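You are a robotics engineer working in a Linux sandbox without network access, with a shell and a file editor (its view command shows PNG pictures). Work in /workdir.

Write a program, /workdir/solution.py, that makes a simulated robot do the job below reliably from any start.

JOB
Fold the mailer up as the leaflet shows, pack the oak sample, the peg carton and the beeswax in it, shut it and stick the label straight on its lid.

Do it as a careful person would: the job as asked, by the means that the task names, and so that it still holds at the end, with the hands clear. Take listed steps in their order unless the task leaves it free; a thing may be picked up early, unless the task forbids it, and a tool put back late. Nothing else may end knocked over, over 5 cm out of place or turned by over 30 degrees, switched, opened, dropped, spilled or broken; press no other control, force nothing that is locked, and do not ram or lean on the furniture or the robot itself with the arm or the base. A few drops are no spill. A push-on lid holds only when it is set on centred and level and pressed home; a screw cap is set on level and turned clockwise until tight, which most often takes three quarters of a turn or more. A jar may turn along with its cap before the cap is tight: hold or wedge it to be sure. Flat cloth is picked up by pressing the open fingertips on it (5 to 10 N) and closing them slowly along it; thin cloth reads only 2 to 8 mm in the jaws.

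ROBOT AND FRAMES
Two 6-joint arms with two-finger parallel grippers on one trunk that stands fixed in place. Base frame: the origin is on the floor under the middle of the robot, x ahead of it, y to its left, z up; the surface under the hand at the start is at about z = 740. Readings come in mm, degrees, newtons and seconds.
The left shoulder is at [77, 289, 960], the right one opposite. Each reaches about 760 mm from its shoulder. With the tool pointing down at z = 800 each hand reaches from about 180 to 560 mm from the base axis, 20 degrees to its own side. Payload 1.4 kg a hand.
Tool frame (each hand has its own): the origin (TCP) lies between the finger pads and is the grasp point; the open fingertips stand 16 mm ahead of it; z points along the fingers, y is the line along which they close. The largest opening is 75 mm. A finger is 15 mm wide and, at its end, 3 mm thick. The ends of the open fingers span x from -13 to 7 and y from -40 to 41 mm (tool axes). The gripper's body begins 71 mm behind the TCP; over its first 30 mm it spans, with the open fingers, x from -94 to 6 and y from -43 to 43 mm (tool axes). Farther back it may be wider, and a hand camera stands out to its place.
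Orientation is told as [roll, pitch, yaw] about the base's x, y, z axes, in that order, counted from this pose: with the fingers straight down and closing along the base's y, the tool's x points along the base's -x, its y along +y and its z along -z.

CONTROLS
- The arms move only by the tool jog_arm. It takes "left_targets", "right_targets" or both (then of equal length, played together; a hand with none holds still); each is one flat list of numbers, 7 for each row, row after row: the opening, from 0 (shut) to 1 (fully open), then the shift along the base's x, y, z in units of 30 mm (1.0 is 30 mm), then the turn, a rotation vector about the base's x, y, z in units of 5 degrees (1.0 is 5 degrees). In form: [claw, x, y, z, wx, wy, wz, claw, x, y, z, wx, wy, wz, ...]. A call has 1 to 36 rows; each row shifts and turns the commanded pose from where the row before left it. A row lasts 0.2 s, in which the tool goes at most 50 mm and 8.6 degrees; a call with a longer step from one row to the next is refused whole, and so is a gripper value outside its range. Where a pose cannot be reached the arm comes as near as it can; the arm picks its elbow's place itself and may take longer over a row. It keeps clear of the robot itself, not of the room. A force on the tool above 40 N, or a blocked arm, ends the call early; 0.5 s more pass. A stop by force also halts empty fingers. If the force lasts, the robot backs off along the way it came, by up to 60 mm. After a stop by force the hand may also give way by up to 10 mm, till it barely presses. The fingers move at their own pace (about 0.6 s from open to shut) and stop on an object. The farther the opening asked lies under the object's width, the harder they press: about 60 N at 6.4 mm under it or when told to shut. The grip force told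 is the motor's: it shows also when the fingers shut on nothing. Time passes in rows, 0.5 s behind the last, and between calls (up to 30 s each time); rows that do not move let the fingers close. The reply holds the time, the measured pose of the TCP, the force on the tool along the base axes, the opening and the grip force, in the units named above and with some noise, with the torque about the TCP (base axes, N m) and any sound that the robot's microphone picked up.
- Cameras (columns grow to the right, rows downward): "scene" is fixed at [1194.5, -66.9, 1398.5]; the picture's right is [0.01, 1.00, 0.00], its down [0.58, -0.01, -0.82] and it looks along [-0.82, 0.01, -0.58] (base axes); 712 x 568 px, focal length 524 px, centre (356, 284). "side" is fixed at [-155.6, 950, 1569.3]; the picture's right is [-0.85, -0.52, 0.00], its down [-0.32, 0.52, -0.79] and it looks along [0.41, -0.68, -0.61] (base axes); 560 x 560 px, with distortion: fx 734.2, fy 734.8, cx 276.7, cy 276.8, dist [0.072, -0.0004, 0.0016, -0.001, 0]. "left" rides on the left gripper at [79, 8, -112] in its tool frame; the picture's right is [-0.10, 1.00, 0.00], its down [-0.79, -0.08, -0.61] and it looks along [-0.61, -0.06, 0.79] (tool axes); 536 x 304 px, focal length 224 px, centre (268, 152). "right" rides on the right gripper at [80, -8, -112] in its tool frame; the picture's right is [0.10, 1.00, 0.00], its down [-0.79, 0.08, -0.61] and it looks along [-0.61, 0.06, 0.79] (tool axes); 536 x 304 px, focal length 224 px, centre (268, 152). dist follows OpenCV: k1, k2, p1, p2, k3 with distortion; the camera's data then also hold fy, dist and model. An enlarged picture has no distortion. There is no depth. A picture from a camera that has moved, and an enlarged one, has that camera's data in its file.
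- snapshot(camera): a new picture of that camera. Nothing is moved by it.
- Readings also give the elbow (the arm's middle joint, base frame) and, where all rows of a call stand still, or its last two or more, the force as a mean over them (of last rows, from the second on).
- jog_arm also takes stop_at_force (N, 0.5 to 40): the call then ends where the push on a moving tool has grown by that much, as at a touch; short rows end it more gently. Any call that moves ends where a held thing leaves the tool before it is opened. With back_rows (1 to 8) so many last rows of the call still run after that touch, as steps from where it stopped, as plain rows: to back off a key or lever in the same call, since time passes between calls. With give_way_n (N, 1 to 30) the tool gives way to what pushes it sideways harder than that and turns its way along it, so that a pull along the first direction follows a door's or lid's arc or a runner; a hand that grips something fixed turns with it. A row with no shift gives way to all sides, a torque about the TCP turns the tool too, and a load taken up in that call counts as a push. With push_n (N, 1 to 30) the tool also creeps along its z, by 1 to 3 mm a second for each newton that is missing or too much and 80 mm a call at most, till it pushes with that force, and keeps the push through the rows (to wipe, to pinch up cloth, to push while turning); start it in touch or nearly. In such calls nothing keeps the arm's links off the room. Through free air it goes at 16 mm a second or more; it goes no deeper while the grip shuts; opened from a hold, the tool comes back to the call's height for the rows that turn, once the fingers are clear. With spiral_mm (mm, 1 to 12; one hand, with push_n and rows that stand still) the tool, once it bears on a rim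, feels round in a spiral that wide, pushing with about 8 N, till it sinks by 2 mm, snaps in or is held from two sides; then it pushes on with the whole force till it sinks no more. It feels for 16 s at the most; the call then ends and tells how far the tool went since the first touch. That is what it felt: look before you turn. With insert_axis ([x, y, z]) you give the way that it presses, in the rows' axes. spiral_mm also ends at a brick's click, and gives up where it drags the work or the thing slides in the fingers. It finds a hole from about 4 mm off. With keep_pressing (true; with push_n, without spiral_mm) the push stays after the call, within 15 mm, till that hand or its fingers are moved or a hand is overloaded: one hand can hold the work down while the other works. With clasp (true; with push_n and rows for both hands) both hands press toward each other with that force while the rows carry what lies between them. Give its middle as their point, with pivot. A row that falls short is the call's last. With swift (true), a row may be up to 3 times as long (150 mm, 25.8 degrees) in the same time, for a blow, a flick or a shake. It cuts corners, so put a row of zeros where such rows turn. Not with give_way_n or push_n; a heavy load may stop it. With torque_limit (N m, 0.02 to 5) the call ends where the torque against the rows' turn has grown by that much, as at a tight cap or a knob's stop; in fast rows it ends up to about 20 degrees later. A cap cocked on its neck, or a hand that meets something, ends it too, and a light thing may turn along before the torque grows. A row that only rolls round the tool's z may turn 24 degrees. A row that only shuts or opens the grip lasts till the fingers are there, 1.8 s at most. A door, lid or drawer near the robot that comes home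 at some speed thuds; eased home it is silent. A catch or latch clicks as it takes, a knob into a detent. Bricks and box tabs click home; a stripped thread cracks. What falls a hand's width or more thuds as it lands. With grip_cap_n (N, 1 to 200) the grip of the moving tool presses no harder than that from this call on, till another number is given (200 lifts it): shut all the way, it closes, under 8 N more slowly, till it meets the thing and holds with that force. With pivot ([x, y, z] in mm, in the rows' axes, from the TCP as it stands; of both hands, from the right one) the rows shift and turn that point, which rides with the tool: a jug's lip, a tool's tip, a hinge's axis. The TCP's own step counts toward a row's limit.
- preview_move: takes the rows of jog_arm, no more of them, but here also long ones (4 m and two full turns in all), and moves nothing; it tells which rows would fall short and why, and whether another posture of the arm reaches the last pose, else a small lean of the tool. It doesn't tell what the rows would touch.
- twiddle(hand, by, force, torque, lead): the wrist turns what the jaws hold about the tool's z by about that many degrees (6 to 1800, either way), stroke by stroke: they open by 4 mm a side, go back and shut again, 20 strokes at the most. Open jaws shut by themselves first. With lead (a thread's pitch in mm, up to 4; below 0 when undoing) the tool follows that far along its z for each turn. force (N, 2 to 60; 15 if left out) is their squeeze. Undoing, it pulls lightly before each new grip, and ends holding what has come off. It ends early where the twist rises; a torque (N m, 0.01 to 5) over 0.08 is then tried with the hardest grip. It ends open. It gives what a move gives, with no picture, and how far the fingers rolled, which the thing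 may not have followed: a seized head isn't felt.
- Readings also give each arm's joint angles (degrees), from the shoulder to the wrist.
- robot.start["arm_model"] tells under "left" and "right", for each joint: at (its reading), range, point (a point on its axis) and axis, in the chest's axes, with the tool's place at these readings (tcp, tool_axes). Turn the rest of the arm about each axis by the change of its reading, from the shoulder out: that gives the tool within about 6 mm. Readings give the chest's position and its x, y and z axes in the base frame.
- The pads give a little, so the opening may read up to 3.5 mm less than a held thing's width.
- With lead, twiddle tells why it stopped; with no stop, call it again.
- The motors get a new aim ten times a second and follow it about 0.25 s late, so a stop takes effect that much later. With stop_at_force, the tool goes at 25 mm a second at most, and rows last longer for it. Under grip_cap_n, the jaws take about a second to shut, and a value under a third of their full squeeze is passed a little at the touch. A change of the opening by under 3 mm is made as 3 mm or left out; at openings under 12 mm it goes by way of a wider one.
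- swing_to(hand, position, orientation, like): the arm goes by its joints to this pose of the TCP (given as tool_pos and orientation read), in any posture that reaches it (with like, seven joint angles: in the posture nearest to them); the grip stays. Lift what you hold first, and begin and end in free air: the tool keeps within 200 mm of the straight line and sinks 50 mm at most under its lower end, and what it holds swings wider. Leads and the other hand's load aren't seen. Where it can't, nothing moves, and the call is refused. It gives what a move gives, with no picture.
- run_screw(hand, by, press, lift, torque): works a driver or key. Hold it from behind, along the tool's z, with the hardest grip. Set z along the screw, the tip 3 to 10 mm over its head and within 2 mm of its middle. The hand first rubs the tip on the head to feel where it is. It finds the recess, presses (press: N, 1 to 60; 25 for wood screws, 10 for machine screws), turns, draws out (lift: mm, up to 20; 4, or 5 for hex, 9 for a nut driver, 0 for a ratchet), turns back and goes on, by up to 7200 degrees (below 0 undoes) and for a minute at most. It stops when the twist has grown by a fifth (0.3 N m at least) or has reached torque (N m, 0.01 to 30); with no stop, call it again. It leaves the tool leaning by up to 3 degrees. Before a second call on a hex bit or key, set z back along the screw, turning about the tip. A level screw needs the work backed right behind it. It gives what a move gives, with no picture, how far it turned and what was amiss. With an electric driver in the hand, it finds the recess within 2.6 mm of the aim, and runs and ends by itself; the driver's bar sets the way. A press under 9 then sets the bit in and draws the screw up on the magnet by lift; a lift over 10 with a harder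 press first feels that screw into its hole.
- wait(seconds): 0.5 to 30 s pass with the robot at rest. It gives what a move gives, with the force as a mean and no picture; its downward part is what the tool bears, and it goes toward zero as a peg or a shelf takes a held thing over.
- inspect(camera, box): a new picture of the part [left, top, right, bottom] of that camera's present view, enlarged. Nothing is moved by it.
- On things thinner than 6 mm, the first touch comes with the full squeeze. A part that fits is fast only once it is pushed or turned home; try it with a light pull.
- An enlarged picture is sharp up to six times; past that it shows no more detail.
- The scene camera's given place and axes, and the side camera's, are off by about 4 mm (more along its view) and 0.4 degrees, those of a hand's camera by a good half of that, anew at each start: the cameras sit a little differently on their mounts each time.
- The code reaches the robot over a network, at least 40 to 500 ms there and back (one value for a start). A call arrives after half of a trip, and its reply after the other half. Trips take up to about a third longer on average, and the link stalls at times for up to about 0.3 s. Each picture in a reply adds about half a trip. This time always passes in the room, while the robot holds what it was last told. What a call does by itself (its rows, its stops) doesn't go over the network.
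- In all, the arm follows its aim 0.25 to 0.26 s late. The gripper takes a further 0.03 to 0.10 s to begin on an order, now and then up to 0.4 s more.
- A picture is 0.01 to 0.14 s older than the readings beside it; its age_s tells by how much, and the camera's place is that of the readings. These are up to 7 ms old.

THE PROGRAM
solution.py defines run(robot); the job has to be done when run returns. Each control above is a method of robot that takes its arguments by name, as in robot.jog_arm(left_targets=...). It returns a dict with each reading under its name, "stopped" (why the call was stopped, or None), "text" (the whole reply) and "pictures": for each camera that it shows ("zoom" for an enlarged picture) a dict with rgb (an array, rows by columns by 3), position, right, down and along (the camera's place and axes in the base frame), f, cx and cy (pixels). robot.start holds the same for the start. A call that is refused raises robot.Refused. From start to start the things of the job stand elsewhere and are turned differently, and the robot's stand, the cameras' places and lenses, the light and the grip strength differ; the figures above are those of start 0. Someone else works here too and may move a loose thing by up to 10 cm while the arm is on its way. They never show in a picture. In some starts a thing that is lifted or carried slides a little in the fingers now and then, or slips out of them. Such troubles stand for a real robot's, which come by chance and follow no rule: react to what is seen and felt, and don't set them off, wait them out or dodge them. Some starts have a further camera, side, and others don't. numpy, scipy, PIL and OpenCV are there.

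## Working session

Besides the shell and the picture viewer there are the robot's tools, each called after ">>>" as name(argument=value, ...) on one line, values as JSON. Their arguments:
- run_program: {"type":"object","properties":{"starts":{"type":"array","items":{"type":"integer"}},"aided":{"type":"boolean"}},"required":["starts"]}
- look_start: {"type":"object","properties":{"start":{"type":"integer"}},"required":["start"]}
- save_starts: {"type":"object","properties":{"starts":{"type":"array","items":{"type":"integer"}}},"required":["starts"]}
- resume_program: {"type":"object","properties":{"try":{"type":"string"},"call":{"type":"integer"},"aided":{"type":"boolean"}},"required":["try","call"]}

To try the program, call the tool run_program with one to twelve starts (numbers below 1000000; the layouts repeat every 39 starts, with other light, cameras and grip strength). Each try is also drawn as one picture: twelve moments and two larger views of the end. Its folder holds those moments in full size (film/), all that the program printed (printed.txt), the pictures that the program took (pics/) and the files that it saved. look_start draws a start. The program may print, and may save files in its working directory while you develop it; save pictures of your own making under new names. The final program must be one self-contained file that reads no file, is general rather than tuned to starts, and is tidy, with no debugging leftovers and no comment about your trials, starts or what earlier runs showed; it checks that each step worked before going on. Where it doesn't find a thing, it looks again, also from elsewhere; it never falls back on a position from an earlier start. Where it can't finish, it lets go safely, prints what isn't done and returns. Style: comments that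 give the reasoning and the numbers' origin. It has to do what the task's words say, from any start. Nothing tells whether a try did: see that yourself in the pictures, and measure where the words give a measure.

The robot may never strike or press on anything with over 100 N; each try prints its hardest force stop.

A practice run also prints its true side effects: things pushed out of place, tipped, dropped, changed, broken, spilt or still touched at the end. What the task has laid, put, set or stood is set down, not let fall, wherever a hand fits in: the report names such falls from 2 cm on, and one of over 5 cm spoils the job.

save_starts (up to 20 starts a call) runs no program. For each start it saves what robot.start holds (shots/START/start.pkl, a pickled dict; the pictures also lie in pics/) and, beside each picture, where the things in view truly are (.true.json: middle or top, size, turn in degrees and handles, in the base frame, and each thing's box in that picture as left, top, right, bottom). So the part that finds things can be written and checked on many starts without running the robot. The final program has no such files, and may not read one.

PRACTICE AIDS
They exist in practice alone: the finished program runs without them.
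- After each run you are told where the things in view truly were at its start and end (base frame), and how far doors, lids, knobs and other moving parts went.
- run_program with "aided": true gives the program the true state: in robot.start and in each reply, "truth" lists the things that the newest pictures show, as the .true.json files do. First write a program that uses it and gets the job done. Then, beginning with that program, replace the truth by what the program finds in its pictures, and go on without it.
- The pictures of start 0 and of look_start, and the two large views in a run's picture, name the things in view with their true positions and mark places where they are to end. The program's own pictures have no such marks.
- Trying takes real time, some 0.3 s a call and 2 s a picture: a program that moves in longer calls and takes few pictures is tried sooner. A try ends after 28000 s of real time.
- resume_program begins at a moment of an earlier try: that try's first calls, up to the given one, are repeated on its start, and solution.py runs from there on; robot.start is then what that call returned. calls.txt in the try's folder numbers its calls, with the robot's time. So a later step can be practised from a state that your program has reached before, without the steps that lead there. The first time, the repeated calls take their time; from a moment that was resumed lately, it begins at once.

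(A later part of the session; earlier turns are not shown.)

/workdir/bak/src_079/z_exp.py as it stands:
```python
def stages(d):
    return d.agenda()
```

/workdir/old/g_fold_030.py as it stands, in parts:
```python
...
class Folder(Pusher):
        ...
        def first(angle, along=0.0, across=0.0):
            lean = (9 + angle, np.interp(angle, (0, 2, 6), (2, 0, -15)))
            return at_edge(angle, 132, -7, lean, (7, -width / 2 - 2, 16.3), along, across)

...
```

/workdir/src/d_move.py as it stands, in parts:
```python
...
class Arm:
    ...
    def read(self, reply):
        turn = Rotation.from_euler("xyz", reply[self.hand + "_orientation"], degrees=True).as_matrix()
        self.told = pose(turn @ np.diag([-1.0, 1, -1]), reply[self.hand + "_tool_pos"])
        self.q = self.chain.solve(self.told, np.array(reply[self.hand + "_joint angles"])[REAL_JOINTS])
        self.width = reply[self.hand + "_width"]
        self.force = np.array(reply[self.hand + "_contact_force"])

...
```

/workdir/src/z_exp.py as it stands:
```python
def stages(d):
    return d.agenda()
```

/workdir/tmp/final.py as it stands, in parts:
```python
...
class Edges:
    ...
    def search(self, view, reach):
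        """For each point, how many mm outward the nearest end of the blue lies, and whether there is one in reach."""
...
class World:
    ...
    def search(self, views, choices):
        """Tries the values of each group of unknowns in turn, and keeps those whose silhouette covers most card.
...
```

```bash
cd /workdir; cat > t86.py <<'EOF'
import glob,re
rows=[]
for d in sorted(glob.glob('runs/069_*')+glob.glob('runs/070_*')+glob.glob('runs/075_*')+glob.glob('runs/078_*')+glob.glob('runs/079_*')):
    L=open(d+'/log.txt').read().split('\n'); st={}; first=None; n=0; seq=[]
    for l in L:
        if 'raise the walls and roll the right side done' in l or 'FAILED' in l: break
        body=l.split('|')[-1] if 'look' in l else l
        for k,v in re.findall(r' (fw|bw|rwt|riw)=(-?\d+)',body): st[k]=int(v)
        m=re.search(r' spread: l \[.*?\] err\[(.*?)\]',l)
        if m: lag=m[1].split()
        if re.search(r' 72: r',l) : n+=1; first=first or dict(st,lag=lag)
        m=re.search(r' (pinched \d+|drawn down|rocked|home|upright again):',l)
        if m and first: seq.append(m[1][0]+m[1][-1]+(':%d/%d'%(st['rwt'],st['riw']) if m[1]=='drawn down' else ''))
        if 'click' in l and first: seq.append('C')
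    if first: rows.append((first['fw'],first['bw'],d[5:],first['lag'],n,' '.join(seq)))
for r in sorted(rows): print(*r)
EOF
python3 t86.py | cut -c1-150
```

```text
86 91 079_start156 ['0', '-9', '-1'] 1 p0 dn:70/110 rd
88 86 079_start161 ['0', '4', '3'] 1 p0 p3 p3 p0 C dn:80/100 he
88 87 078_start141 ['0', '-2', '-1'] 1 p0 p3 p3 p0 C dn:81/100 he
88 88 069_start88 ['2', '-3', '2'] 1 p0 p3 p3 p0 C dn:80/100 he
88 88 069_start92 ['1', '-5', '2'] 1 p0 p3 p3 p0 C dn:81/100 he
88 88 069_start93 ['-1', '-6', '0'] 1 p0 p3 p3 p0 C dn:80/100 he
88 88 078_start143 ['1', '1', '-2'] 1 p0 p3 p3 p0 C dn:80/100 he
88 89 070_start124 ['1', '-3', '0'] 1 p0 p3 p3 p0 C dn:80/100 he
88 90 078_start144 ['2', '-7', '1'] 1 p0 p3 p3 p0 C dn:80/100 he
88 90 078_start145 ['0', '-6', '-1'] 1 p0 p3 p3 p0 C dn:80/100 he
89 86 069_start80 ['0', '-3', '2'] 1 p0 p3 p3 p0 C dn:81/99 he
89 87 069_start55 ['3', '-3', '0'] 1 p0 p3 p3 p0 C dn:81/99 he
89 88 069_start79 ['5', '-1', '0'] 1 p0 p3 p3 p0 C dn:80/100 he
89 88 069_start95 ['2', '1', '1'] 1 p0 p3 p3 p0 C dn:80/100 he
89 88 070_start128 ['2', '-3', '1'] 1 p0 p3 p3 p0 C dn:80/100 he
89 88 078_start142 ['-1', '0', '-1'] 1 p0 p3 p3 p0 C dn:81/100 he
89 88 078_start150 ['2', '0', '-1'] 1 p0 p3 p3 p0 C dn:81/99 he
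89 88 079_start153 ['0', '-1', '0'] 1 p0 p3 p3 p0 C dn:80/100 he
89 89 070_start123 ['3', '-5', '1'] 1 p0 p3 p3 p0 C dn:80/100 he
89 89 075_start130 ['-2', '-2', '0'] 1 p0 p3 p3 p0 C dn:80/100 he
89 89 075_start135 ['-1', '-1', '-1'] 1 p0 p3 p3 p0 C dn:80/100 he
89 89 075_start137 ['-1', '-3', '-1'] 1 p0 p3 p3 p0 C dn:80/100 he
90 86 069_start89 ['1', '0', '2'] 1 p0 p3 p3 p0 C dn:80/100 he
90 86 079_start154 ['1', '3', '1'] 1 p0 p3 p3 p0 C dn:80/100 he
90 86 079_start158 ['1', '5', '2'] 1 p0 p3 p3 p0 C dn:80/100 he
90 87 070_start119 ['0', '-2', '1'] 1 p0 p3 p3 p0 C dn:80/100 he
90 87 075_start129 ['0', '-3', '-1'] 1 p0 p3 p3 p0 C dn:80/100 he
90 87 075_start140 ['4', '-2', '0'] 1 p0 p3 p3 C p0 dn:80/100 he
90 88 069_start69 ['4', '3', '1'] 1 p0 p3 p3 p0 C dn:80/101 he
90 88 069_start82 ['2', '0', '3'] 1 p0 p3 p3 p0 C dn:80/100 he
90 88 069_start97 ['1', '-1', '3'] 1 p0 p3 p3 p0 C dn:80/100 he
90 88 070_start117 ['0', '-2', '1'] 1 p0 p3 p3 p0 C dn:80/100 he
90 88 070_start122 ['3', '-1', '1'] 1 p0 p3 p3 p0 C dn:81/99 he
90 88 070_start126 ['4', '0', '1'] 1 p0 p3 p3 p0 C dn:80/100 he
90 88 075_start133 ['1', '1', '-1'] 1 p0 p3 p3 p0 C dn:81/100 he
90 88 075_start138 ['1', '0', '-1'] 1 p0 p3 p3 p0 C dn:81/100 he
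90 88 078_start146 ['2', '2', '2'] 1 p0 p3 p3 p0 C dn:80/100 he
90 88 078_start148 ['2', '4', '1'] 1 p0 p3 p3 p0 C dn:80/100 he
90 88 078_start149 ['-4', '0', '0'] 1 p0 p3 p3 p0 C dn:81/100 he
90 88 078_start152 ['4', '0', '-1'] 1 p0 p3 p3 C p0 dn:82/99 he
90 88 079_start155 ['2', '0', '0'] 1 p0 p3 p3 p0 C dn:80/101 he
90 88 079_start162 ['0', '-2', '-2'] 1 p0 p3 p3 p0 C dn:80/101 he
90 88 079_start163 ['2', '0', '-1'] 1 p0 p3 p3 p0 C dn:81/99 he
90 89 075_start134 ['1', '-1', '0'] 1 p0 p3 p3 p0 C dn:80/100 he
90 89 075_start139 ['-1', '1', '0'] 1 p0 p3 p3 p0 C dn:81/100 he
90 89 079_start157 ['0', '-2', '-3'] 1 p0 p3 p3 p0 C dn:81/100 he
91 86 079_start164 ['4', '3', '2'] 1 p0 p3 p3 p0 C dn:80/100 he
91 87 070_start127 ['5', '4', '3'] 1 p0 p3 p3 p0 C dn:80/100 he
91 88 075_start131 ['1', '5', '2'] 1 p0 p3 p3 p0 dn:79/101 C rd he
91 88 075_start132 ['0', '1', '2'] 1 p0 p3 p3 p0 C dn:80/100 he
91 88 078_start147 ['2', '-1', '0'] 1 p0 p3 p3 p0 C dn:80/101 he
91 88 078_start151 ['1', '1', '0'] 1 p0 p3 p3 p0 C dn:80/100 he
91 90 079_start160 ['0', '1', '3'] 1 p0 p3 p3 p0 C dn:80/101 he
```

```bash
cd /workdir; ls; wc -l src/*.py; cat mk.sh; cat final.py
```

```text
F.sh
L.sh
P.sh
S.sh
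__pycache__
bak
body.py
bx.sh
caps.py
capsfit.py
ckpt
dv.py
e.py
e62.py
e63.py
e64.py
e65.py
e66.py
e67.py
e68.py
e_tidy1.py
e_tidy2.py
e_tidy3.py
e_tidy4.py
e_tidy5.py
ed.py
fake.py
fake_old.py
final.py
lg.sh
lib0.py
mk.sh
mont.py
old
ov.py
pics
plan.py
rs.py
runs
sc.py
shots
sl.sh
solution.py
src
start0
t1.py
t10.py
t11.py
t12.py
t13.py
t14.py
t15.py
t16.py
t17.py
t18.py
t19.py
t2.py
t20.py
t21.py
t22.py
t23.py
t24.py
t25.py
t26.py
t27.py
t28.py
t29.py
t3.py
t30.py
t31.py
t32.py
t33.py
t34.py
t35.py
t36.py
t37.py
t38.py
t40.py
t41.py
t42.py
t43.py
t44.py
t45.py
t46.py
t47.py
t48.py
t49.py
t5.py
t50.py
t51.py
t52.py
t53.py
t54.py
t55.py
t56.py
t57.py
t58.py
t59.py
t6.py
t60.py
t61.py
t62.py
t63.py
t64.py
t66.py
t67.py
t68.py
t69.py
t7.py
t70.py
t71.py
t72.py
t73.py
t74.py
t75.py
t76.py
t77.py
t78.py
t79.py
t8.py
t80.py
t81.py
t82.py
t83.py
t84.py
t85.py
t86.py
t9.py
tmp
tools.py
z_old.py
z_plain.py
z_prev.py
   237 src/a_geo.py
   220 src/b_see.py
   163 src/c_world.py
   278 src/d_move.py
   180 src/e_work.py
   163 src/f_find.py
   296 src/g_room.py
   150 src/h_carry.py
   143 src/i_push.py
   403 src/j_fold.py
   204 src/k_shut.py
   172 src/l_label.py
   110 src/m_plan.py
   198 src/n_job.py
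    14 src/x_run.py
    98 src/y_dev.py
     2 src/z_exp.py
  3031 total
#!/bin/bash
# usage: mk.sh [experiment file] -> solution.py
cd /workdir; cat src/[a-y]_*.py ${1:-src/z_exp.py} > solution.py; python3 -m py_compile solution.py
"""Builds the final file: the sources without the development hooks, and the final run()."""
import glob, re, sys, py_compile
text = ''.join(open(f).read() for f in sorted(glob.glob('/workdir/src/[a-x]_*.py')))
text = text.replace("\n    def show(self, *_):\n        pass\n", "")
text = re.sub(r"(; self\.(show|say|seen)\(.*\))$", "", text, flags=re.M)
text = re.sub(r"^ +self\.(show|say|seen)\(.*\)\n", "", text, flags=re.M)
assert not re.search(r"\.(show|say|seen)\(|truth", text), re.findall(r".*(?:\.(?:show|say|seen)\(|truth).*", text)
out = sys.argv[1] if len(sys.argv) > 1 else '/workdir/tmp/final.py'
open(out, 'w').write(text)
py_compile.compile(out, doraise=True)
print(out, text.count('\n'), 'lines')
```

```bash
cd /workdir; cat src/d_move.py
```

```text
# ---------------------------------------------------------------- moving

# The jaws' largest opening and the time of a row, as the task tells them.
OPEN = 75.0
ROW = 0.2
# Degrees that each joint gives for a newton metre (its lag over its load). The force readings are mostly friction, so
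# forces are made by commanding the joints that much farther.
GIVE = np.array([0.72, 0.72, 0.72, 5.7, 5.7, 5.7])


class Hindered(Exception):
    """A step did not go as it should."""


class Aim:
    """Where a hand is to be: its true pose, its opening, and the force that it is to put on the tool point `at`."""

    def __init__(self, tool, width, force=(0, 0, 0), at=(0, 0, 16)):
        self.tool, self.width, self.force, self.at = tool, width, np.array(force, float), np.array(at, float)

    def moved(self, T):
        return Aim(T @ self.tool, self.width, T[:3, :3] @ self.force, self.at)

    def but(self, width=None, force=None):
        return Aim(self.tool, self.width if width is None else width, self.force if force is None else force, self.at)

    def drawn_back(self, by):
        return self.moved(shift(*-by * self.tool[:3, 2]))

    def mirrored(self):
        """The same for the other hand, on the mailer's other side."""
        flip = np.diag([-1.0, 1, 1, 1]) @ self.tool @ np.diag([1.0, -1, 1, 1])
        return Aim(flip, self.width, self.force * (-1, 1, 1), self.at * (1, -1, 1))

    def toward(self, other, share):
        tool = nudge(between(self.tool, other.tool) * share, self.tool[:3, 3]) @ self.tool
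        return Aim(tool, other.width, self.force + (other.force - self.force) * share, other.at)


def poses_of(aims):
    return np.array([one.tool for one in aims])


def widths_of(aims):
    return np.array([one.width for one in aims])


def aim(point, camera, lean=(0, 0), width=0.0, force=(0, 0, 0), at=(0, 0, 16)):
    """The hand with its point `at` on `point`, fingers down, the camera's side toward the bearing `camera`,
    and its top leant toward +u and then toward +v by `lean`."""
    turn = spin(-X, lean[1]) @ spin(Y, lean[0]) @ spin(Z, camera) @ spin(X, 180)
    return Aim(shift(*point) @ turn @ shift(*-np.array(at, float)), width, force, at)


def fingertip(width, finger=0):
    """The corners of a fingertip (+1 or -1 along the tool's y), or of both (0): 15 mm wide and 16 mm ahead of the
    TCP by the task, and 4.5 mm thick with its pad."""
    sides = [s * (width / 2 + y) for s in ([finger] if finger else [1, -1]) for y in (0, 4.5)]
    return np.array([(x, y, 16.3) for x in (-8.5, 7) for y in sides])


def touch(point, way, camera, lean=(0, 0), width=0.0, force=(0, 0, 0), finger=0):
    """As `aim`, with the fingertip that leads along `way` just touching the plane across it at `point`."""
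    corners = fingertip(width, finger)
    middle = corners.mean(0)
    turn = aim(point, camera, lean).tool[:3, :3]
    ahead = ((corners - middle) @ turn.T @ way).max()
    return aim(np.array(point) - ahead * np.array(way), camera, lean, width, force, middle)


def finger_skin(width, finger):
    """Points on the edges of a finger's last 44 mm (or of both fingers'), from its outline in the pictures."""
    z = np.arange(16.3, -28, -1.5)
    slope = np.interp(-z, (-16.3, 0, 20, 33), (-8.5, -19.5, -32, -48))
    back = np.interp(-z, (-16.3, 0, 12, 28), (4.5, 5.5, 8, 14))
    return np.concatenate([np.c_[x + 0 * z, s * (width / 2 + y) + 0 * z, z] for s in ([finger] if finger else [1, -1])
                           for x, y in ((7, 0), (7, back), (-8.5, back), (slope, 0), (slope, 4.5))])


def against(panel, frame, spot, camera, lean, width=0.0, finger=0, force=(0, 0, 0)):
    """The hand with its fingertip behind `spot` of a panel, so near that the finger touches the outer face.
    `force` is told in the flat blank's axes."""
    tip = fingertip(width, finger).mean(0)
    hand = aim(apply(frame, (*spot, 0)), camera, lean, width, frame[:3, :3] @ force, tip)
    skin = apply(inverse(frame) @ hand.tool, finger_skin(width, finger))
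    over = skin[owner_at(skin) == list(PANELS).index(panel) + 1, 2].max()
    return hand.moved(shift(*-over * frame[:3, 2]))


def hooked(frame, edge, inward, camera, lean, tip, overlap=0.0, along=0.0, across=0.0, width=0.0):
    """The hand with its point `tip` reaching `overlap` past a panel's edge, behind its outer face. It pushes
    `along` the panel (`inward` from the edge) and `across` it."""
    inward, normal = frame[:3, :3] @ inward, frame[:3, 2]
    hand = aim(apply(frame, (*edge, 0)), camera, lean, width, along * inward + across * normal, tip)
    fingers = hand.tool[:3, 2]
    return hand.moved(shift(*overlap * (fingers if fingers @ normal < 0 else inward)))


class Arm:
    """Turns aims into rows. A joint sticks till the command leads it by a certain angle, its `lead`, which is learnt
    for each way round. `way` tells for each joint which way it last turned, from -1 to 1."""

    def __init__(self, world, hand, start):
        self.world, self.hand, self.chain = world, hand, world.chains[hand]
        self.lead = np.outer([-1, 1], [0.3, 1.0, 0.8, 0.6, 0.6, 0.4])
        self.way, self.adrift = np.zeros(6), False
        self.read(start)
        self.command, self.aim, self.aim_q = self.told, Aim(self.tool(), OPEN), self.q

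    def read(self, reply):
        turn = Rotation.from_euler("xyz", reply[self.hand + "_orientation"], degrees=True).as_matrix()
        self.told = pose(turn @ np.diag([-1.0, 1, -1]), reply[self.hand + "_tool_pos"])
        self.q = self.chain.solve(self.told, np.array(reply[self.hand + "_joint angles"])[REAL_JOINTS])
        self.width = reply[self.hand + "_width"]
        self.force = np.array(reply[self.hand + "_contact_force"])

    def tool(self):
        """Where the hand truly is."""
        return self.world.correction(self.hand, self.q, self.way) @ self.told

    def torques(self, q, goal):
        """The newton metres that the joints need for an aim's force."""
        wrench = np.r_[goal.force, np.cross(goal.tool[:3, :3] @ goal.at, goal.force) * np.radians(1)]
        return wrench @ self.chain.jacobian(q) / np.radians(1) / 1000

    def row(self, goal):
        """The row that takes the command on to a goal; several, if one would near the limit of 50 mm or 8.6 degrees."""
        q = self.aim_q
        for _ in range(2):
            q = self.chain.solve(inverse(self.world.correction(self.hand, q, self.way)) @ goal.tool, q)
        load = GIVE * self.torques(q, goal)
        change = q - self.aim_q + 0.3 * (load - GIVE * self.torques(self.aim_q, self.aim))
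        self.way = np.clip(self.way + change / 0.1, -1, 1)
        lead = self.lead.mean(0) + (self.lead[1] - self.lead[0]) / 2 * self.way + load
        command = self.chain.forward(np.clip(q + lead, *self.chain.limits.T))[0]
        # The robot refuses to come near its crossbar; leaning away about the fingertips gains 2 mm a degree.
        for _ in range(15):
            if off_body(hand_points(command[None], OPEN)[0]).min() > 6:
                break
            command = spin(Y, 1, apply(command, (0, 0, 16))) @ command
        step = between(self.command, command)
        self.command, self.aim, self.aim_q = command, goal, q
        n = int(max(np.linalg.norm(step[:3]) / 48, np.linalg.norm(step[3:]) / 8.3)) + 1
        return [[goal.width / OPEN, *(step[:3] / n / 30), *(step[3:] / n / 5)]] * n

    def learn(self):
        """After a free move, what a joint lags is its lead. One move may change that by 0.8 degrees at most."""
        lead = self.chain.solve(self.command, self.q) - self.q
        for side, moved in enumerate((self.way < -0.99, self.way > 0.99)):
            self.lead[side, moved] += 0.7 * np.clip(lead - self.lead[side], -0.8, 0.8)[moved]

    def restart(self):
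        """Lets the next move set out from where the hand is, not from where it was to be."""
        self.aim, self.aim_q = Aim(self.tool(), self.aim.width), self.q


class Rig:
    """The robot, as told in the world's true frame."""

    def __init__(self, robot):
        self.robot = robot
        self.world = World(robot.start)
        self.arms = {hand: Arm(self.world, hand, robot.start) for hand in HANDS}
        # The good in the jaws, the clicks heard, their count when a side was curled, and the holds' corrections in mm.
        self.carrying, self.clicks, self.curled, self.offsets = None, 0, {}, dict.fromkeys(HANDS, 0)
        self.fixed = [name for name in robot.start["pictures"] if name not in HANDS]
        for hand in HANDS:
            self.world.mounts[hand] = find_mount(View(robot.start["pictures"][hand]), hand)

    def call(self, tool, **arguments):
        return getattr(self.robot, tool)(**arguments)

    def play(self, paths, speed, rest=0, **options):
        """Takes each hand through its aims (the hands' n-th aims together) at `speed` mm a second, where a degree
        counts as 3 mm and a newton as 2. Then it stands still for `rest` rows."""
        marks, last = [], {hand: self.arms[hand].aim for hand in paths}
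        for k in range(max(map(len, paths.values()))):
            ends, count = {hand: path[min(k, len(path) - 1)] for hand, path in paths.items()}, 1
            for hand, end in ends.items():
                change = between(last[hand].tool, end.tool)
                length = max(np.linalg.norm(change[:3]), np.linalg.norm(change[3:]) * 3,
                             np.linalg.norm(end.force - last[hand].force) * 2)
                count = max(count, length / (speed * ROW), np.linalg.norm(change[3:]) / 7.5)
            count = int(np.ceil(count - 0.05))
            marks += [{hand: last[hand].toward(end, (i + 1) / count) for hand, end in ends.items()}
                      for i in range(count)]
            last = ends
        return self.send(marks + [last] * rest, int(speed <= 70), options)

    def send(self, marks, jolts, options):
        """Plays the marks in calls of about 30 rows. It goes on where card slips from the jaws that was only being
        bent, after so many `jolts` of card that snaps through, and till rows have fallen short by 12 mm in all."""
        slack = 12
        while marks:
            rows, ends, states = {hand: [] for hand in marks[0]}, [0], [self.states()]
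            while len(ends) <= len(marks) and ends[-1] < 30:
                for hand, mark in marks[len(ends) - 1].items():
                    rows[hand] += self.arms[hand].row(mark)
                ends.append(max(map(len, rows.values())))
                states.append(self.states())
                for made in rows.values():
                    made += [[made[-1][0]] + [0] * 6] * (ends[-1] - len(made))
            try:
                reply = self.call("jog_arm", **options, **{
                    hand + "_targets": [float(x) for row in made for x in row] for hand, made in rows.items()})
            except self.robot.Refused as refusal:
                self.states(states[0])
                raise Hindered(str(refusal)) from None
            self.clicks += reply.get("heard", "").count("click")
            done, stop = len(ends) - 1, reply["stopped"]
            short = re.search(r"row (\d+): .*short by ([\d.]+) mm and ([\d.]+) deg", reply["text"])
            if short and not stop:
                done = np.searchsorted(ends, int(short[1]))
                self.states(states[done])
                slack -= float(short[2]) + float(short[3]) if int(short[1]) in ends else np.inf
            for hand, arm in self.arms.items():
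                arm.read(reply)
                arm.adrift |= bool(short) and hand in rows
            if stop or slack < 0:
                # A stop resets both arms' commands, so a hand that holds the work has to be told its force again.
                holding = {hand: arm.aim for hand, arm in self.arms.items() if hand not in rows and arm.aim.force.any()}
                for hand in HANDS if stop else rows:
                    self.arms[hand].command, self.arms[hand].adrift = self.arms[hand].told, True
                    self.arms[hand].restart()
                jolts -= "force on the tool" in (stop or "")
                if self.carrying or jolts < 0 or not re.search("left the tool|force on the tool", stop or ""):
                    raise Hindered(stop or "a pose is out of reach")
                done = min(np.searchsorted(ends, int(re.search(r"row (\d+)", stop)[1])), len(marks) - 1)
                marks = [{**mark, **holding} for mark in marks]
            marks = marks[done:]
        return reply

    def states(self, earlier=()):
        """All that is known of the arms; an earlier such state is first restored."""
        for arm, state in zip(self.arms.values(), earlier):
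            vars(arm).update(state)
        return [dict(vars(arm)) for arm in self.arms.values()]

    def go(self, speed=170, within=None, **paths):
        """Through free air; with `within`, it corrects till the fingertips are so many mm from the last aims."""
        for _ in range(4):
            for hand in paths:
                self.arms[hand].restart()
            self.play(paths, speed, rest=1 if within else 0)
            for hand in paths:
                self.arms[hand].learn()
            paths = {hand: path[-1:] for hand, path in paths.items() if within and np.linalg.norm(
                apply(self.arms[hand].tool(), path[-1].at) - apply(path[-1].tool, path[-1].at)) > within}
            if not paths:
                break

    def anchor(self, hand):
        """A stop leaves the commanded pose unknown; in free air, a swing to where the hand is sets it anew."""
        arm = self.arms[hand]
        turn = Rotation.from_matrix(arm.told[:3, :3] @ np.diag([-1.0, 1, -1])).as_euler("xyz", degrees=True)
        arm.command, arm.adrift = arm.told, False
        arm.read(self.call("swing_to", hand=hand, position=arm.told[:3, 3].tolist(), orientation=turn.tolist()))

    def push(self, speed=50, rest=0, **options):
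        """In touch with something: the lag tells nothing about the joints' friction then."""
        return self.play({hand: options.pop(hand) for hand in HANDS if hand in options}, speed, rest, **options)

    def steady_view(self, hand):
        """A nearly straight arm goes on settling for a second, by degrees that the readings don't show."""
        self.arms[hand].read(self.call("wait", seconds=1.2))
        return self.view(hand)

    def view(self, name, picture=None):
        """A camera's new picture (or a given one), with its corrected pose and the part that the hands hide."""
        view = View(picture or self.call("snapshot", camera=name)["pictures"][name])
        view.name = name
        if name in HANDS:
            view.q, view.way = self.arms[name].q, self.arms[name].way
        self.world.place(view)
        view.hidden = np.maximum(*(hand_mask(view, arm.tool(), arm.width) for arm in self.arms.values()))
        return view
```

```bash
cd /workdir; cat src/j_fold.py
```

```text
# ---------------------------------------------------------------- folding the box
# Places on the card come from the blank's outline. A hand's bearing and lean are those at which its joints stay in
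# range and its wide fingers clear the card and the other hand. A crease yields to about 1.25 N mm for each mm of its
# length; over their levers, that gives the forces. Expected angles follow from the spring-back, 0.55 (bend - 8).

TOWARD = {"back": 1, "front": -1}
# A point on the cut edge of each panel that has to come up off the table.
EDGES = {"back ear": (144, 88), "front ear": (144, -88), "outer": (235.3, 0)}
# `done` tells whether a step has worked; after a mishap, the creases may be anywhere in `ranges`.
Step = namedtuple("Step", "what action done ranges")


def wall_ranges(back, front):
    """The walls may be anywhere from these angles on; the lid is still straight, or it has been bent back."""
    states = [(angle, lid) for angle in steps(back, 95, 3) for lid in (0, -32)]
    return {("back", "lid"): np.array(states), "front": (front, 95)}


WALLS = wall_ranges(35, 40)


def roll_ranges(hand):
    """A side flap is still straight, or it has been rolled and has sprung back more or less."""
    states = [(angle, 0, 0) for angle in range(0, 61, 5)] + [(angle,) * 3 for angle in range(30, 91, 5)]
    return {(f"{hand} outer", f"{hand} top", f"{hand} inner"): np.array(states)}


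class Folder(Pusher):
    def past(self, crease, least):
        return self.angle(crease) > least

    def locked(self, hand):
        """Whether tabs have clicked since this side was curled."""
        return self.clicks > self.curled.get(hand, np.inf)

    def pad(self, hand, crease, angle, overlap, along=0.0, across=0.0):
        """The outer finger's pad on the cut edge of an ear or side flap; from 35 degrees on it slips behind it."""
        frame = self.panel(hand, "right " + crease, {"right " + crease: angle})
        lean = np.interp(angle, (10, 60), (18 if crease == "outer" else 8, 27))
        overlap = np.interp(angle, (35, 70), (overlap, 10))
        return hooked(frame, EDGES[crease], -X, -90, (lean, 0), (0, -16, 16.3), overlap, along, across, 32)

    def take_edge(self, hand, ear):
        """Brings the pad to bear on the edge, as low as the table lets it. Returns the crease's angle, and how far
        the pad reaches under the edge. 3.5 N give it enough friction; at twice that it would pop over at once."""
        rest = self.angle(f"{hand} {ear}")
        overlap = np.clip(apply(self.panel(hand, "right " + ear), (*EDGES[ear], 0))[2], 0, 10)
        on = self.pad(hand, ear, rest, overlap)
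        clear, down = on.moved(shift(overlap / 2 - 0.5)).but(40), -3 * Z * (overlap < 10)
        self.move(hand, clear.moved(shift(z=5)), speed=80, within=1)
        self.press(hand, clear.but(force=down), speed=30, rest=1)
        self.press(hand, on.but(force=down / 3 - 3.5 * X), speed=30, rest=1); self.show("edge", hand)
        return rest, overlap

    def fold_ear(self, hand, ear):
        """Folds an ear flat on its wall, from where it springs back upright. The pad's friction lifts a flat edge only
        till it pops over, at some 20 degrees; but the crease then keeps it a few mm up, and the pad gets a better hold.
        The other hand holds the floor down in line with the push, or the blank would turn about it."""
        name = f"{hand} {ear}"
        self.hold(OTHER[hand], *(((70, 37), 0, (30, -2)) if ear == "back ear" else ((76, -39), 0, (33, 2))))
        over = self.pad(hand, ear, 0, 0).but(40).moved(shift(4, 0, 25))
        self.move(hand, over.moved(shift(z=85)))
        for tries in range(8):
            self.move(hand, over)
            self.survey({name: (0, 100)}, 1, [hand])
            rest, overlap = self.take_edge(hand, ear)
            top = 174 if overlap > 2.8 else 26 + 3 * tries
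            path = [self.pad(hand, ear, a, overlap, np.interp(a, (30, 75), (3.5, 0)), 1.2)
                    for a in steps(rest, top, 10)[1:]]
            self.press(hand, *path[:2], speed=50)
            self.press(hand, *path[2:], *[self.pad(hand, ear, top, 10, 0, 4)] * (top > 90), speed=70, rest=1); self.show("top", hand)
            if top < 90:
                self.move(hand, path[-1].but(40, NOTHING).moved(shift(14, 0, 5)))
                self.world.expect(name, rest + 3, 4)
                continue
            back = [self.pad(hand, ear, a, 10) for a in steps(top, 82, 25)]
            self.press(hand, *back, back[-1].moved(shift(15)), speed=170)
            self.move(hand, over.moved(shift(25, 0, 60)))
            self.world.expect(name, 93, 4)
            self.survey({name: (0, 100)}, 1, [hand])
            if self.angle(name) > 80:
                self.park(hand)
                return self.let_go(OTHER[hand])
        raise Hindered(f"the {name} did not come up")

    def crease_flap(self, hand):
        """A side flap is too stiff for the pad's friction. The other hand lifts the blank by the ear next to it, so
        that the pad gets well under the flap's edge, and sets it down again."""
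        other, ear = OTHER[hand], self.angle(f"{hand} front ear")

        def holding(angle, height=0.0, force=0.0):
            corner = apply(hinge("left front ear", angle), (-133, -100, CARD / 2))
            jaws = aim(corner, -90, (angle - 90, 0), 0, -force * Z, (0, 0, 10))
            # The blank tips about its far corner, the line from the wing to the tuck flap, 377 mm from the ear.
            return jaws.moved(spin(unit((-71, 84, 0)), np.degrees(height / 377), (141, 214, 0)))

        self.stand_by(hand)
        self.pinch(other, holding(104).moved(shift(0.8 * (ear - 104))), 200)
        self.press(other, holding(112), holding(112, 40, -1), speed=80, rest=1); self.show("lifted", other)
        on = self.pad(hand, "outer", 17, 13).moved(shift(5))
        self.move(hand, on.but(44).moved(shift(6, 0, 50)), on.but(44).moved(shift(6)), within=2)
        self.press(hand, on.but(force=-3 * X), speed=40, rest=1); self.show("edge", hand)
        self.play({other: self.placed(other, [holding(112), holding(112, 0, 8)]),
                   hand: self.placed(hand, [self.pad(hand, "outer", 22, 13, 3, 1.2)])}, 50, 1); self.show("down", hand, other)
        up = [self.pad(hand, "outer", a, 13, np.interp(a, (30, 75), (3, 0)), 1.2) for a in steps(22, 60, 10)[1:]]
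        self.press(hand, *up, speed=70, rest=1)
        self.show("top", hand, other)
        back = [self.pad(hand, "outer", a, 13) for a in steps(60, 20)]
        self.press(hand, *back, back[-1].but(44).moved(shift(8)), speed=120)
        self.stand_by(hand)
        self.press(other, holding(102, 0, 4), speed=100)
        self.unpinch(other)
        self.park(hand)
        self.world.expect(f"{hand} outer", 24, 4)
        self.survey({f"{hand} outer": (0, 40), f"{hand} front ear": (80, 105)}, 8)

    def pinching(self, wall, angle, lean, width=0.0, press=0.0, turn=0.0):
        """The jaws round the corner of an ear; they push toward the wall's crease (`press`) and round it (`turn`)."""
        s = TOWARD[wall]
        point = apply(hinge(wall, angle), (88.5, s * 106, 44.5))
        radius = unit((point - (0, s * 59, CARD / 2)) * (0, 1, 1))
        return aim(point, -90, (0, lean), width, turn * np.cross(s * X, radius) - press * radius, (0, 0, 10))

    def raise_front(self, hand):
        """Sets the front wall upright by its ear. The lid leaves no room to turn the hand with it, so the ear turns
        between jaws that barely press."""
        rest = self.angle("front")

        def pinching(angle):
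            turn = np.interp(angle, (rest - 10, 10 + 1.8 * rest), (0, 5.5))
            return self.pinching("front", angle, np.interp(angle, (rest, 91), (-24, -12)), 0, 0, turn)

        self.pinch(hand, pinching(rest), 4)
        self.press(hand, *[pinching(a) for a in steps(rest, 95, 10)], speed=60); self.show("front", hand)
        self.press(hand, pinching(95), rest=3, grip_cap_n=200)
        self.press(hand, pinching(95).but(force=4 * Y - 12 * Z), rest=1); self.show("up", hand)
        self.world.expect("front", 90, 3)

    def stroke(self, hand, wall, last, lean):
        """Turns a wall on to `last` degrees by a firm grip on its ear, taken with the given lean, and keeps hold of it.
        The hand turns with the wall and presses down beside the crease, so that the blank needs no other hold. The
        wrist follows for only some 35 degrees, so the hands take turns."""
        first, s = self.angle(wall), TOWARD[wall]

        def turned(angle, force, torque=300.0):
            tool = self.pinching(wall, first, lean).moved(hinge(wall, angle - first)).tool
            return Aim(tool, 0, -force * Z, apply(inverse(tool), (88.5, s * (59 - torque / force), 0)))

        self.pinch(hand, self.pinching(wall, first, lean), 200)
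        if self.arms[OTHER[hand]].aim.width == 0:
            self.press(hand, turned(first, 4, 150), speed=60)
            self.unpinch(OTHER[hand])
        self.press(hand, *[turned(a, np.interp(a, (30, 90), (4, 10))) for a in steps(first, last, 8)[1:]], rest=1)
        self.show(f"{wall} {last}", hand)
        self.world.expect(wall, last - 1, 2)
        self.survey({wall: (last - 15, last + 5)}, 8)

    def crease_front(self):
        """Takes the front wall upright once, so that it rests half way up and one hand can raise it later."""
        if self.angle("front") < 20:
            self.stroke("right", "front", 33, -5)
        self.stroke("left", "front", 70, -16)
        self.stroke("right", "front", 94, -20)
        self.unpinch("right")
        self.world.expect("front", 45, 4)
        self.survey({"front": (20, 70)}, 6)

    def bend_lid_back(self, hand):
        """A straight lid would stand in the hands' way once the back wall is upright; so it is bent outward."""
        def pushing(angle, force):
            frame = self.panel(hand, "lid", {"lid": angle})
            return touch(apply(frame, (68, 215, CARD)), -frame[:3, 2], -34, (16, -26), 0, -force * frame[:3, 2])

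        near = pushing(0, 0).moved(shift(y=-20))
        self.move(hand, near.moved(shift(60, -30, 20)), near)
        self.press(hand, *[pushing(a, 2) for a in steps(0, -66)], speed=80, rest=1); self.show("bent", hand, OTHER[hand])
        self.press(hand, *[pushing(a, 0) for a in steps(-66, -15)], near, near.moved(shift(60, -30, 0)), speed=170)
        self.park(hand)
        self.world.expect("lid", -32, 4)
        self.survey({"lid": (-50, 5), "back": (50, 70)}, 6)

    def astride(self, tilt, force=0.0, height=66.7, swing=0.0, share=0.0):
        """The open fingers on the top edges of both ears, or with a tilt on the back one alone; the front one bears a
        `share` of the force. They bear only 5 mm within the floor's edge and push inward a little, lest the blank tip;
        an ear yields to 3.7 N."""
        level = aim((86.5, 0, height), 0, (20, 0), 68, at=(-0.7, 0, 16.3))
        tilted = level.moved(spin(Z, swing, (86.5, 36.5, 0)) @ spin(-X, tilt, (0, 36.5, height)))
        return Aim(tilted.tool, 68, -force * (Z + X / 11.5), (-0.7, 73 * share - 36.5, 16.3))

    def close_walls(self, hand):
        """The other hand takes over the back wall and then the front wall, so that this one is free for the roll."""
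        other, down = OTHER[hand], self.astride(9)
        self.move(other, down.moved(shift(20, -10, 50)), down.moved(shift(z=8)), within=1.5)
        self.press(other, down, self.astride(9, 16), speed=40, rest=1); self.show("landed", other)
        self.unpinch(hand); self.show("alone", other)
        self.survey(WALLS, 4)
        # The fingertip may slip off either side of the ear's edge.
        for swing in (0, 3, -3):
            self.require(self.angle("back") > 80, "the back wall has slipped")
            self.press(other, self.astride(9, 16, swing=swing), speed=30)
            self.raise_front(hand)
            path = [self.astride(0, 16 + 13 * share, swing=swing, share=share) for share in np.linspace(0, 0.46, 4)]
            self.press(other, *path, speed=30, rest=1); self.show("both", other)
            self.unpinch(hand); self.show("alone", other)
            if self.square_walls(other, path[-1]):
                return
        raise Hindered("the front wall did not stay up")

    def square_walls(self, hand, hold):
        """The roll only goes in between walls at 85 to 90.5 degrees: lower, their ears rise into its way, and against
        their stops they lean in by 2. So the fingers draw them to the stops by friction, and then give 7.5 mm back."""
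        # Under 60 mm, a finger that slides on its ear gets on the cut corner.
        self.press(hand, hold.but(63), rest=1); self.show("closed", hand)
        hold = hold.but(70.5)
        for _ in range(4):
            # Where the ears have yielded to one side, so much less is pushed that way.
            aside = self.lag(hand)[0]
            hold = hold.but(force=hold.force - np.clip(0.25 * aside, -1.5, 1.5) * (abs(aside) > 3) * X)
            self.press(hand, hold, rest=1); self.show("spread", hand)
            self.survey(WALLS, 4)
            back, front = min(self.angle("back"), 90), self.angle("front")
            if min(back, front) < 78 or 86 < front < 90.1 and back > 86:
                break
            # A degree of a wall is 1.15 mm at its top, and takes about 0.4 N along the ears.
            excess = 1.15 * (177 - back - front)
            hold = hold.but(hold.width - excess * (excess > 3), hold.force - 0.4 * np.clip(front - back, -4, 4) * Y)
        return min(back, front) > 83

    def rolled(self, hand, outer, top, inner):
        return self.panel(hand, "right inner", {"right outer": outer, "right top": top, "right inner": inner})

    def curl(self, hand):
        """Takes a side flap up and over the ears with the back of the inner finger, which ends inside the box."""
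        def pushing(outer, top, inner, force):
            frame = self.rolled(hand, outer, top, inner)
            lean = blend(outer + top + inner - 90, (0, 66, 90, 180), (24, 20, 20, 0), (-6, -18, -18, -8))
            point = apply(frame, (np.interp(inner, (0, 90), (221, 211)), -19, 0))
            width = OPEN if top < 90 else (np.interp(inner, (60, 90), (101, 96)) - point[0]) / cos(lean[0])
            return touch(point, frame[:3, 2], -90, lean, width, force * frame[:3, 2], 1)

        def lifting(outer, force):
            width = np.interp(outer, (45, 90), (10, OPEN))
            return hooked(self.rolled(hand, outer, 0, 0), (235.3, -12), -X, -90, (24, -6), (0, width / 2 + 4.5, 16.3),
                          14, force * np.interp(outer, (40, 75), (1.5, 0)), force, width)

        rest, bent = self.angle(f"{hand} outer"), self.angle(f"{hand} top") + self.angle(f"{hand} inner") - 90
        if bent < -50:
            near = lifting(rest, 0).moved(shift(8))
            self.move(hand, near.moved(shift(10, 0, 40)), near, within=2)
            self.press(hand, *[lifting(a, np.interp(a, (rest, 85), (0.5, 1.3))) for a in steps(rest, 90)], speed=70); self.show("upright", hand)
            self.check_hold(OTHER[hand])
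            self.press(hand, *[pushing(90, a, 0, 2.5) for a in steps(15, 90)], speed=70); self.show("level", hand)
        else:
            # A roll that has sprung open would land on the ears, unless the outer finger first sets its wall upright.
            astride = pushing(90, 90, 0, 0).moved(shift(-4, 0, 6))
            path = [astride.but(force=-3 * X).moved(hinge("right outer", a - 90)) for a in steps(rest - 8, 90, 8)]
            near = path[0].but(force=NOTHING)
            self.move(hand, near.drawn_back(50).moved(shift(z=40)), near.drawn_back(50), near, within=2)
            self.press(hand, *path); self.show("upright again", hand)
        self.press(hand, *[pushing(90, 90, a, 3) for a in steps(0, 45, 10)[1:]]); self.show("45", hand)
        self.press(hand, *[pushing(90, 90, a, np.interp(a, (45, 80), (3, 0))) for a in steps(45, 72, 10)[1:]]); self.show("72", hand)

    def squeeze_side(self, hand):
        """Shuts the jaws on the outer and inner wall, and then draws the inner one down till its tabs are in their
        slots. Both walls with the ears between them are 10 mm thick. Returns how far the mailer may have moved."""
        def jaws(lean, height=31, down=3):
            return aim((88.5, -19, height), -90, (lean, -8), 0, -down * Z)

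        # The tabs scrape on the floor. Rolling the squeezing hand outward lifts the inner wall by the 2 mm they need.
        slid = 3
        for lean, grip in ((0, 18), (13, 25), (13, 200), (0, 200), (13, 200), (0, 200)):
            self.press(hand, jaws(lean), rest=5, grip_cap_n=grip); self.show(f"pinched {lean}", hand)
            slid = max(slid, 2 * abs(self.lag(hand)[0]))
            if self.arms[hand].width < 11 or slid > 20:
                break
        if 6 < self.arms[hand].width < 11:
            # The jaws make no small changes, so the light, sliding grip is reached by way of the hardest.
            self.press(hand, jaws(0), rest=2, grip_cap_n=200)
            self.press(hand, jaws(0), rest=3, grip_cap_n=8)
            self.press(hand, jaws(-5, 26, 18), speed=25, rest=2); self.show("drawn down", hand)
            if not self.locked(hand):
                self.rock(OTHER[hand])
        self.press(hand, jaws(0, 22, 0), speed=100, rest=1)
        self.press(hand, jaws(0, 22, 0).but(32), rest=3, grip_cap_n=200); self.show("opened", hand)
        self.move(hand, aim((89.7, -19, 35), -90, (0, -8), 32), aim((89.7, -34, 114), -90, (0, -8), 32))
        return slid

    def rock(self, hand):
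        """The hand that holds the walls sways them, which frees a roll that has caught on the corner of one."""
        hold = self.own(hand)
        sways = [hold.but(force=hold.force + push * Y) for push in (-2.5, -2.5, 2.5, 2.5, 0)]
        self.press(hand, *sways, speed=15, rest=1); self.show("rocked", hand, OTHER[hand])

    def roll_side(self, hand):
        """Each of the two tabs clicks as it takes. Till then only friction holds the roll, and it may spring open."""
        (creases,) = roll_ranges(hand)
        for _ in range(4):
            if self.angle(creases[0]) < 80:
                self.curled[hand] = self.clicks
                self.curl(hand)
            else:
                self.move(hand, *[aim((89.7, -19, z), -90, (0, -8), 32) for z in (110, 31)], within=2)
            slid = self.squeeze_side(hand)
            for crease in creases:
                self.world.expect(crease, 90, 0.5)
            self.survey(() if self.locked(hand) else roll_ranges(hand), slid, [hand])
            if self.angle(creases[0]) > 80:
                # A push on the wall's top, 72 mm up, sends the tabs home.
                down = aim((87, 0, 72), -90, (0, -8), 0)
                self.move(hand, down.moved(shift(z=25)), down.moved(shift(z=7)), within=1.5)
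                self.press(hand, down.but(force=-13 * Z), speed=30, rest=2); self.show("home", hand)
                if not self.locked(hand):
                    self.rock(OTHER[hand])
                self.press(hand, down, speed=100)
                if self.locked(hand):
                    for crease in creases:
                        self.world.expect(crease, 90, 0.5)
                    return self.park(hand)
                self.move(hand, down.moved(shift(10, -20, 50)).but(OPEN))
                self.survey(roll_ranges(hand), 8, [hand])
            self.check_hold(OTHER[hand])
        raise Hindered(f"the {hand} tabs did not click home")

    def hold_side(self, hand, on, force):
        """Presses on the top of a side, which is only 10 mm wide. After a slip, the next try is 2 mm off that edge."""
        on = on.moved(shift(self.offsets[hand]))
        self.move(hand, on.moved(shift(10, 0, 42)), on.moved(shift(z=8)), within=1.5)
        self.press(hand, on, on.but(force=force), rest=1); self.show("steady", hand)
        u, _, z = self.lag(hand)
        self.offsets[hand] -= 2 * np.sign(u) * (z < -15)
        self.check_hold(hand)

    def check_hold(self, hand):
        """Fingertips that press with 20 N sink by 30 mm once nothing bears them."""
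        self.require(self.lag(hand)[2] > -15, "the fingertips have slipped off the wall")

    def raise_walls(self):
        """Raises the back and front walls, and locks them with the right side's roll."""
        if self.past("back", 75) and self.past("front", 75):
            # An unlocked roll keeps them nearly upright by its friction.
            self.hold_side("left", self.astride(0, share=0.46), (-2, 0, -22))
        else:
            if self.angle("back") < 20:
                self.stroke("right", "back", 32, -6)
            self.stroke("left", "back", 63, -6)
            if self.angle("lid") > -22:
                self.bend_lid_back("right")
            self.stroke("right", "back", 94, -6)
            self.close_walls("right")
        self.roll_side("right")
        self.let_go("left")
        self.survey()

    def roll_left(self):
        # The wall's top is right over the floor's edge; only a push toward the middle keeps the box from tipping.
        self.hold_side("right", self.astride(0, height=73, share=0.46), (-6, 0, -22))
        self.roll_side("left")
        self.let_go("right")
        self.survey()

    def drag(self, goal):
        """Takes the mailer to a lie by an upright ear or a rolled side wall, or by the front wall once the lid hangs
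        over the sides. Of the handles that are in reach all the way, the stiffest is taken."""
        changes, choices = [lying(lie) @ inverse(self.world.floor()) for lie in self.clear_way(goal)], []
        for hand in HANDS:
            if self.locked("left") and self.past("lid", -18):
                handles = [(aim((45, -59, 44), 0, (15, -10)), CARD)]
            elif self.angle(f"{hand} inner") > 80:
                handles = [(aim((89.7, -19, 45), -90, (0, -8)), 12)]
            else:
                handles = [(self.pinching(wall, self.angle(wall), -5 - 0.3 * self.angle(wall)), CARD)
                           for wall in TOWARD if self.angle(f"{hand} {wall} ear") > 80]
            for handle, thickness in handles:
                tool = self.placed(hand, [handle])[0].tool
                margin = self.hand_margins(hand, np.array([np.eye(4), *changes]) @ tool, self.room.feeder(), 34).min()
                choices.append((min(margin, 1) + thickness / 50 + min(margin, 3) / 100, hand, handle, thickness))
        _, hand, handle, thickness = max(choices, key=lambda choice: choice[0])
        self.stand_by(OTHER[hand])
        self.pinch(hand, handle, 200 if thickness == CARD else 25, thickness)
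        self.insist(hand, [self.arms[hand].aim.moved(change).but(force=-1 * Z) for change in changes], speed=60); self.show("dragged", hand)
        self.world.reset(self.world.at["mailer"], goal, (3, 3, 1.5))
        self.unpinch(hand)
        self.park(*HANDS)
        self.survey((), 20)

    def bend(self, what, action, crease, least, ranges):
        """A step that is done when a crease rests past `least` degrees."""
        return Step(what, action, partial(self.past, crease, least), ranges)

    def ear_steps(self):
        return [self.bend(f"fold the {hand} {ear}", partial(self.fold_ear, hand, ear), f"{hand} {ear}", 80,
                          {f"{hand} {ear}": (0, 100)})
                for hand in ("right", "left") for ear in ("back ear", "front ear")]

    def box_steps(self):
        return [*(self.bend(f"crease the {hand} flap", partial(self.crease_flap, hand), f"{hand} outer", 14,
                            {f"{hand} outer": (0, 40)}) for hand in ("right", "left")),
                self.bend("crease the front wall", self.crease_front, "front", 38, {"front": (0, 70)}),
                Step("raise the walls and roll the right side", self.raise_walls, partial(self.locked, "right"),
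                     {**wall_ranges(0, 20), **roll_ranges("right")}),
                Step("roll the left side", self.roll_left, partial(self.locked, "left"), roll_ranges("left"))]
```

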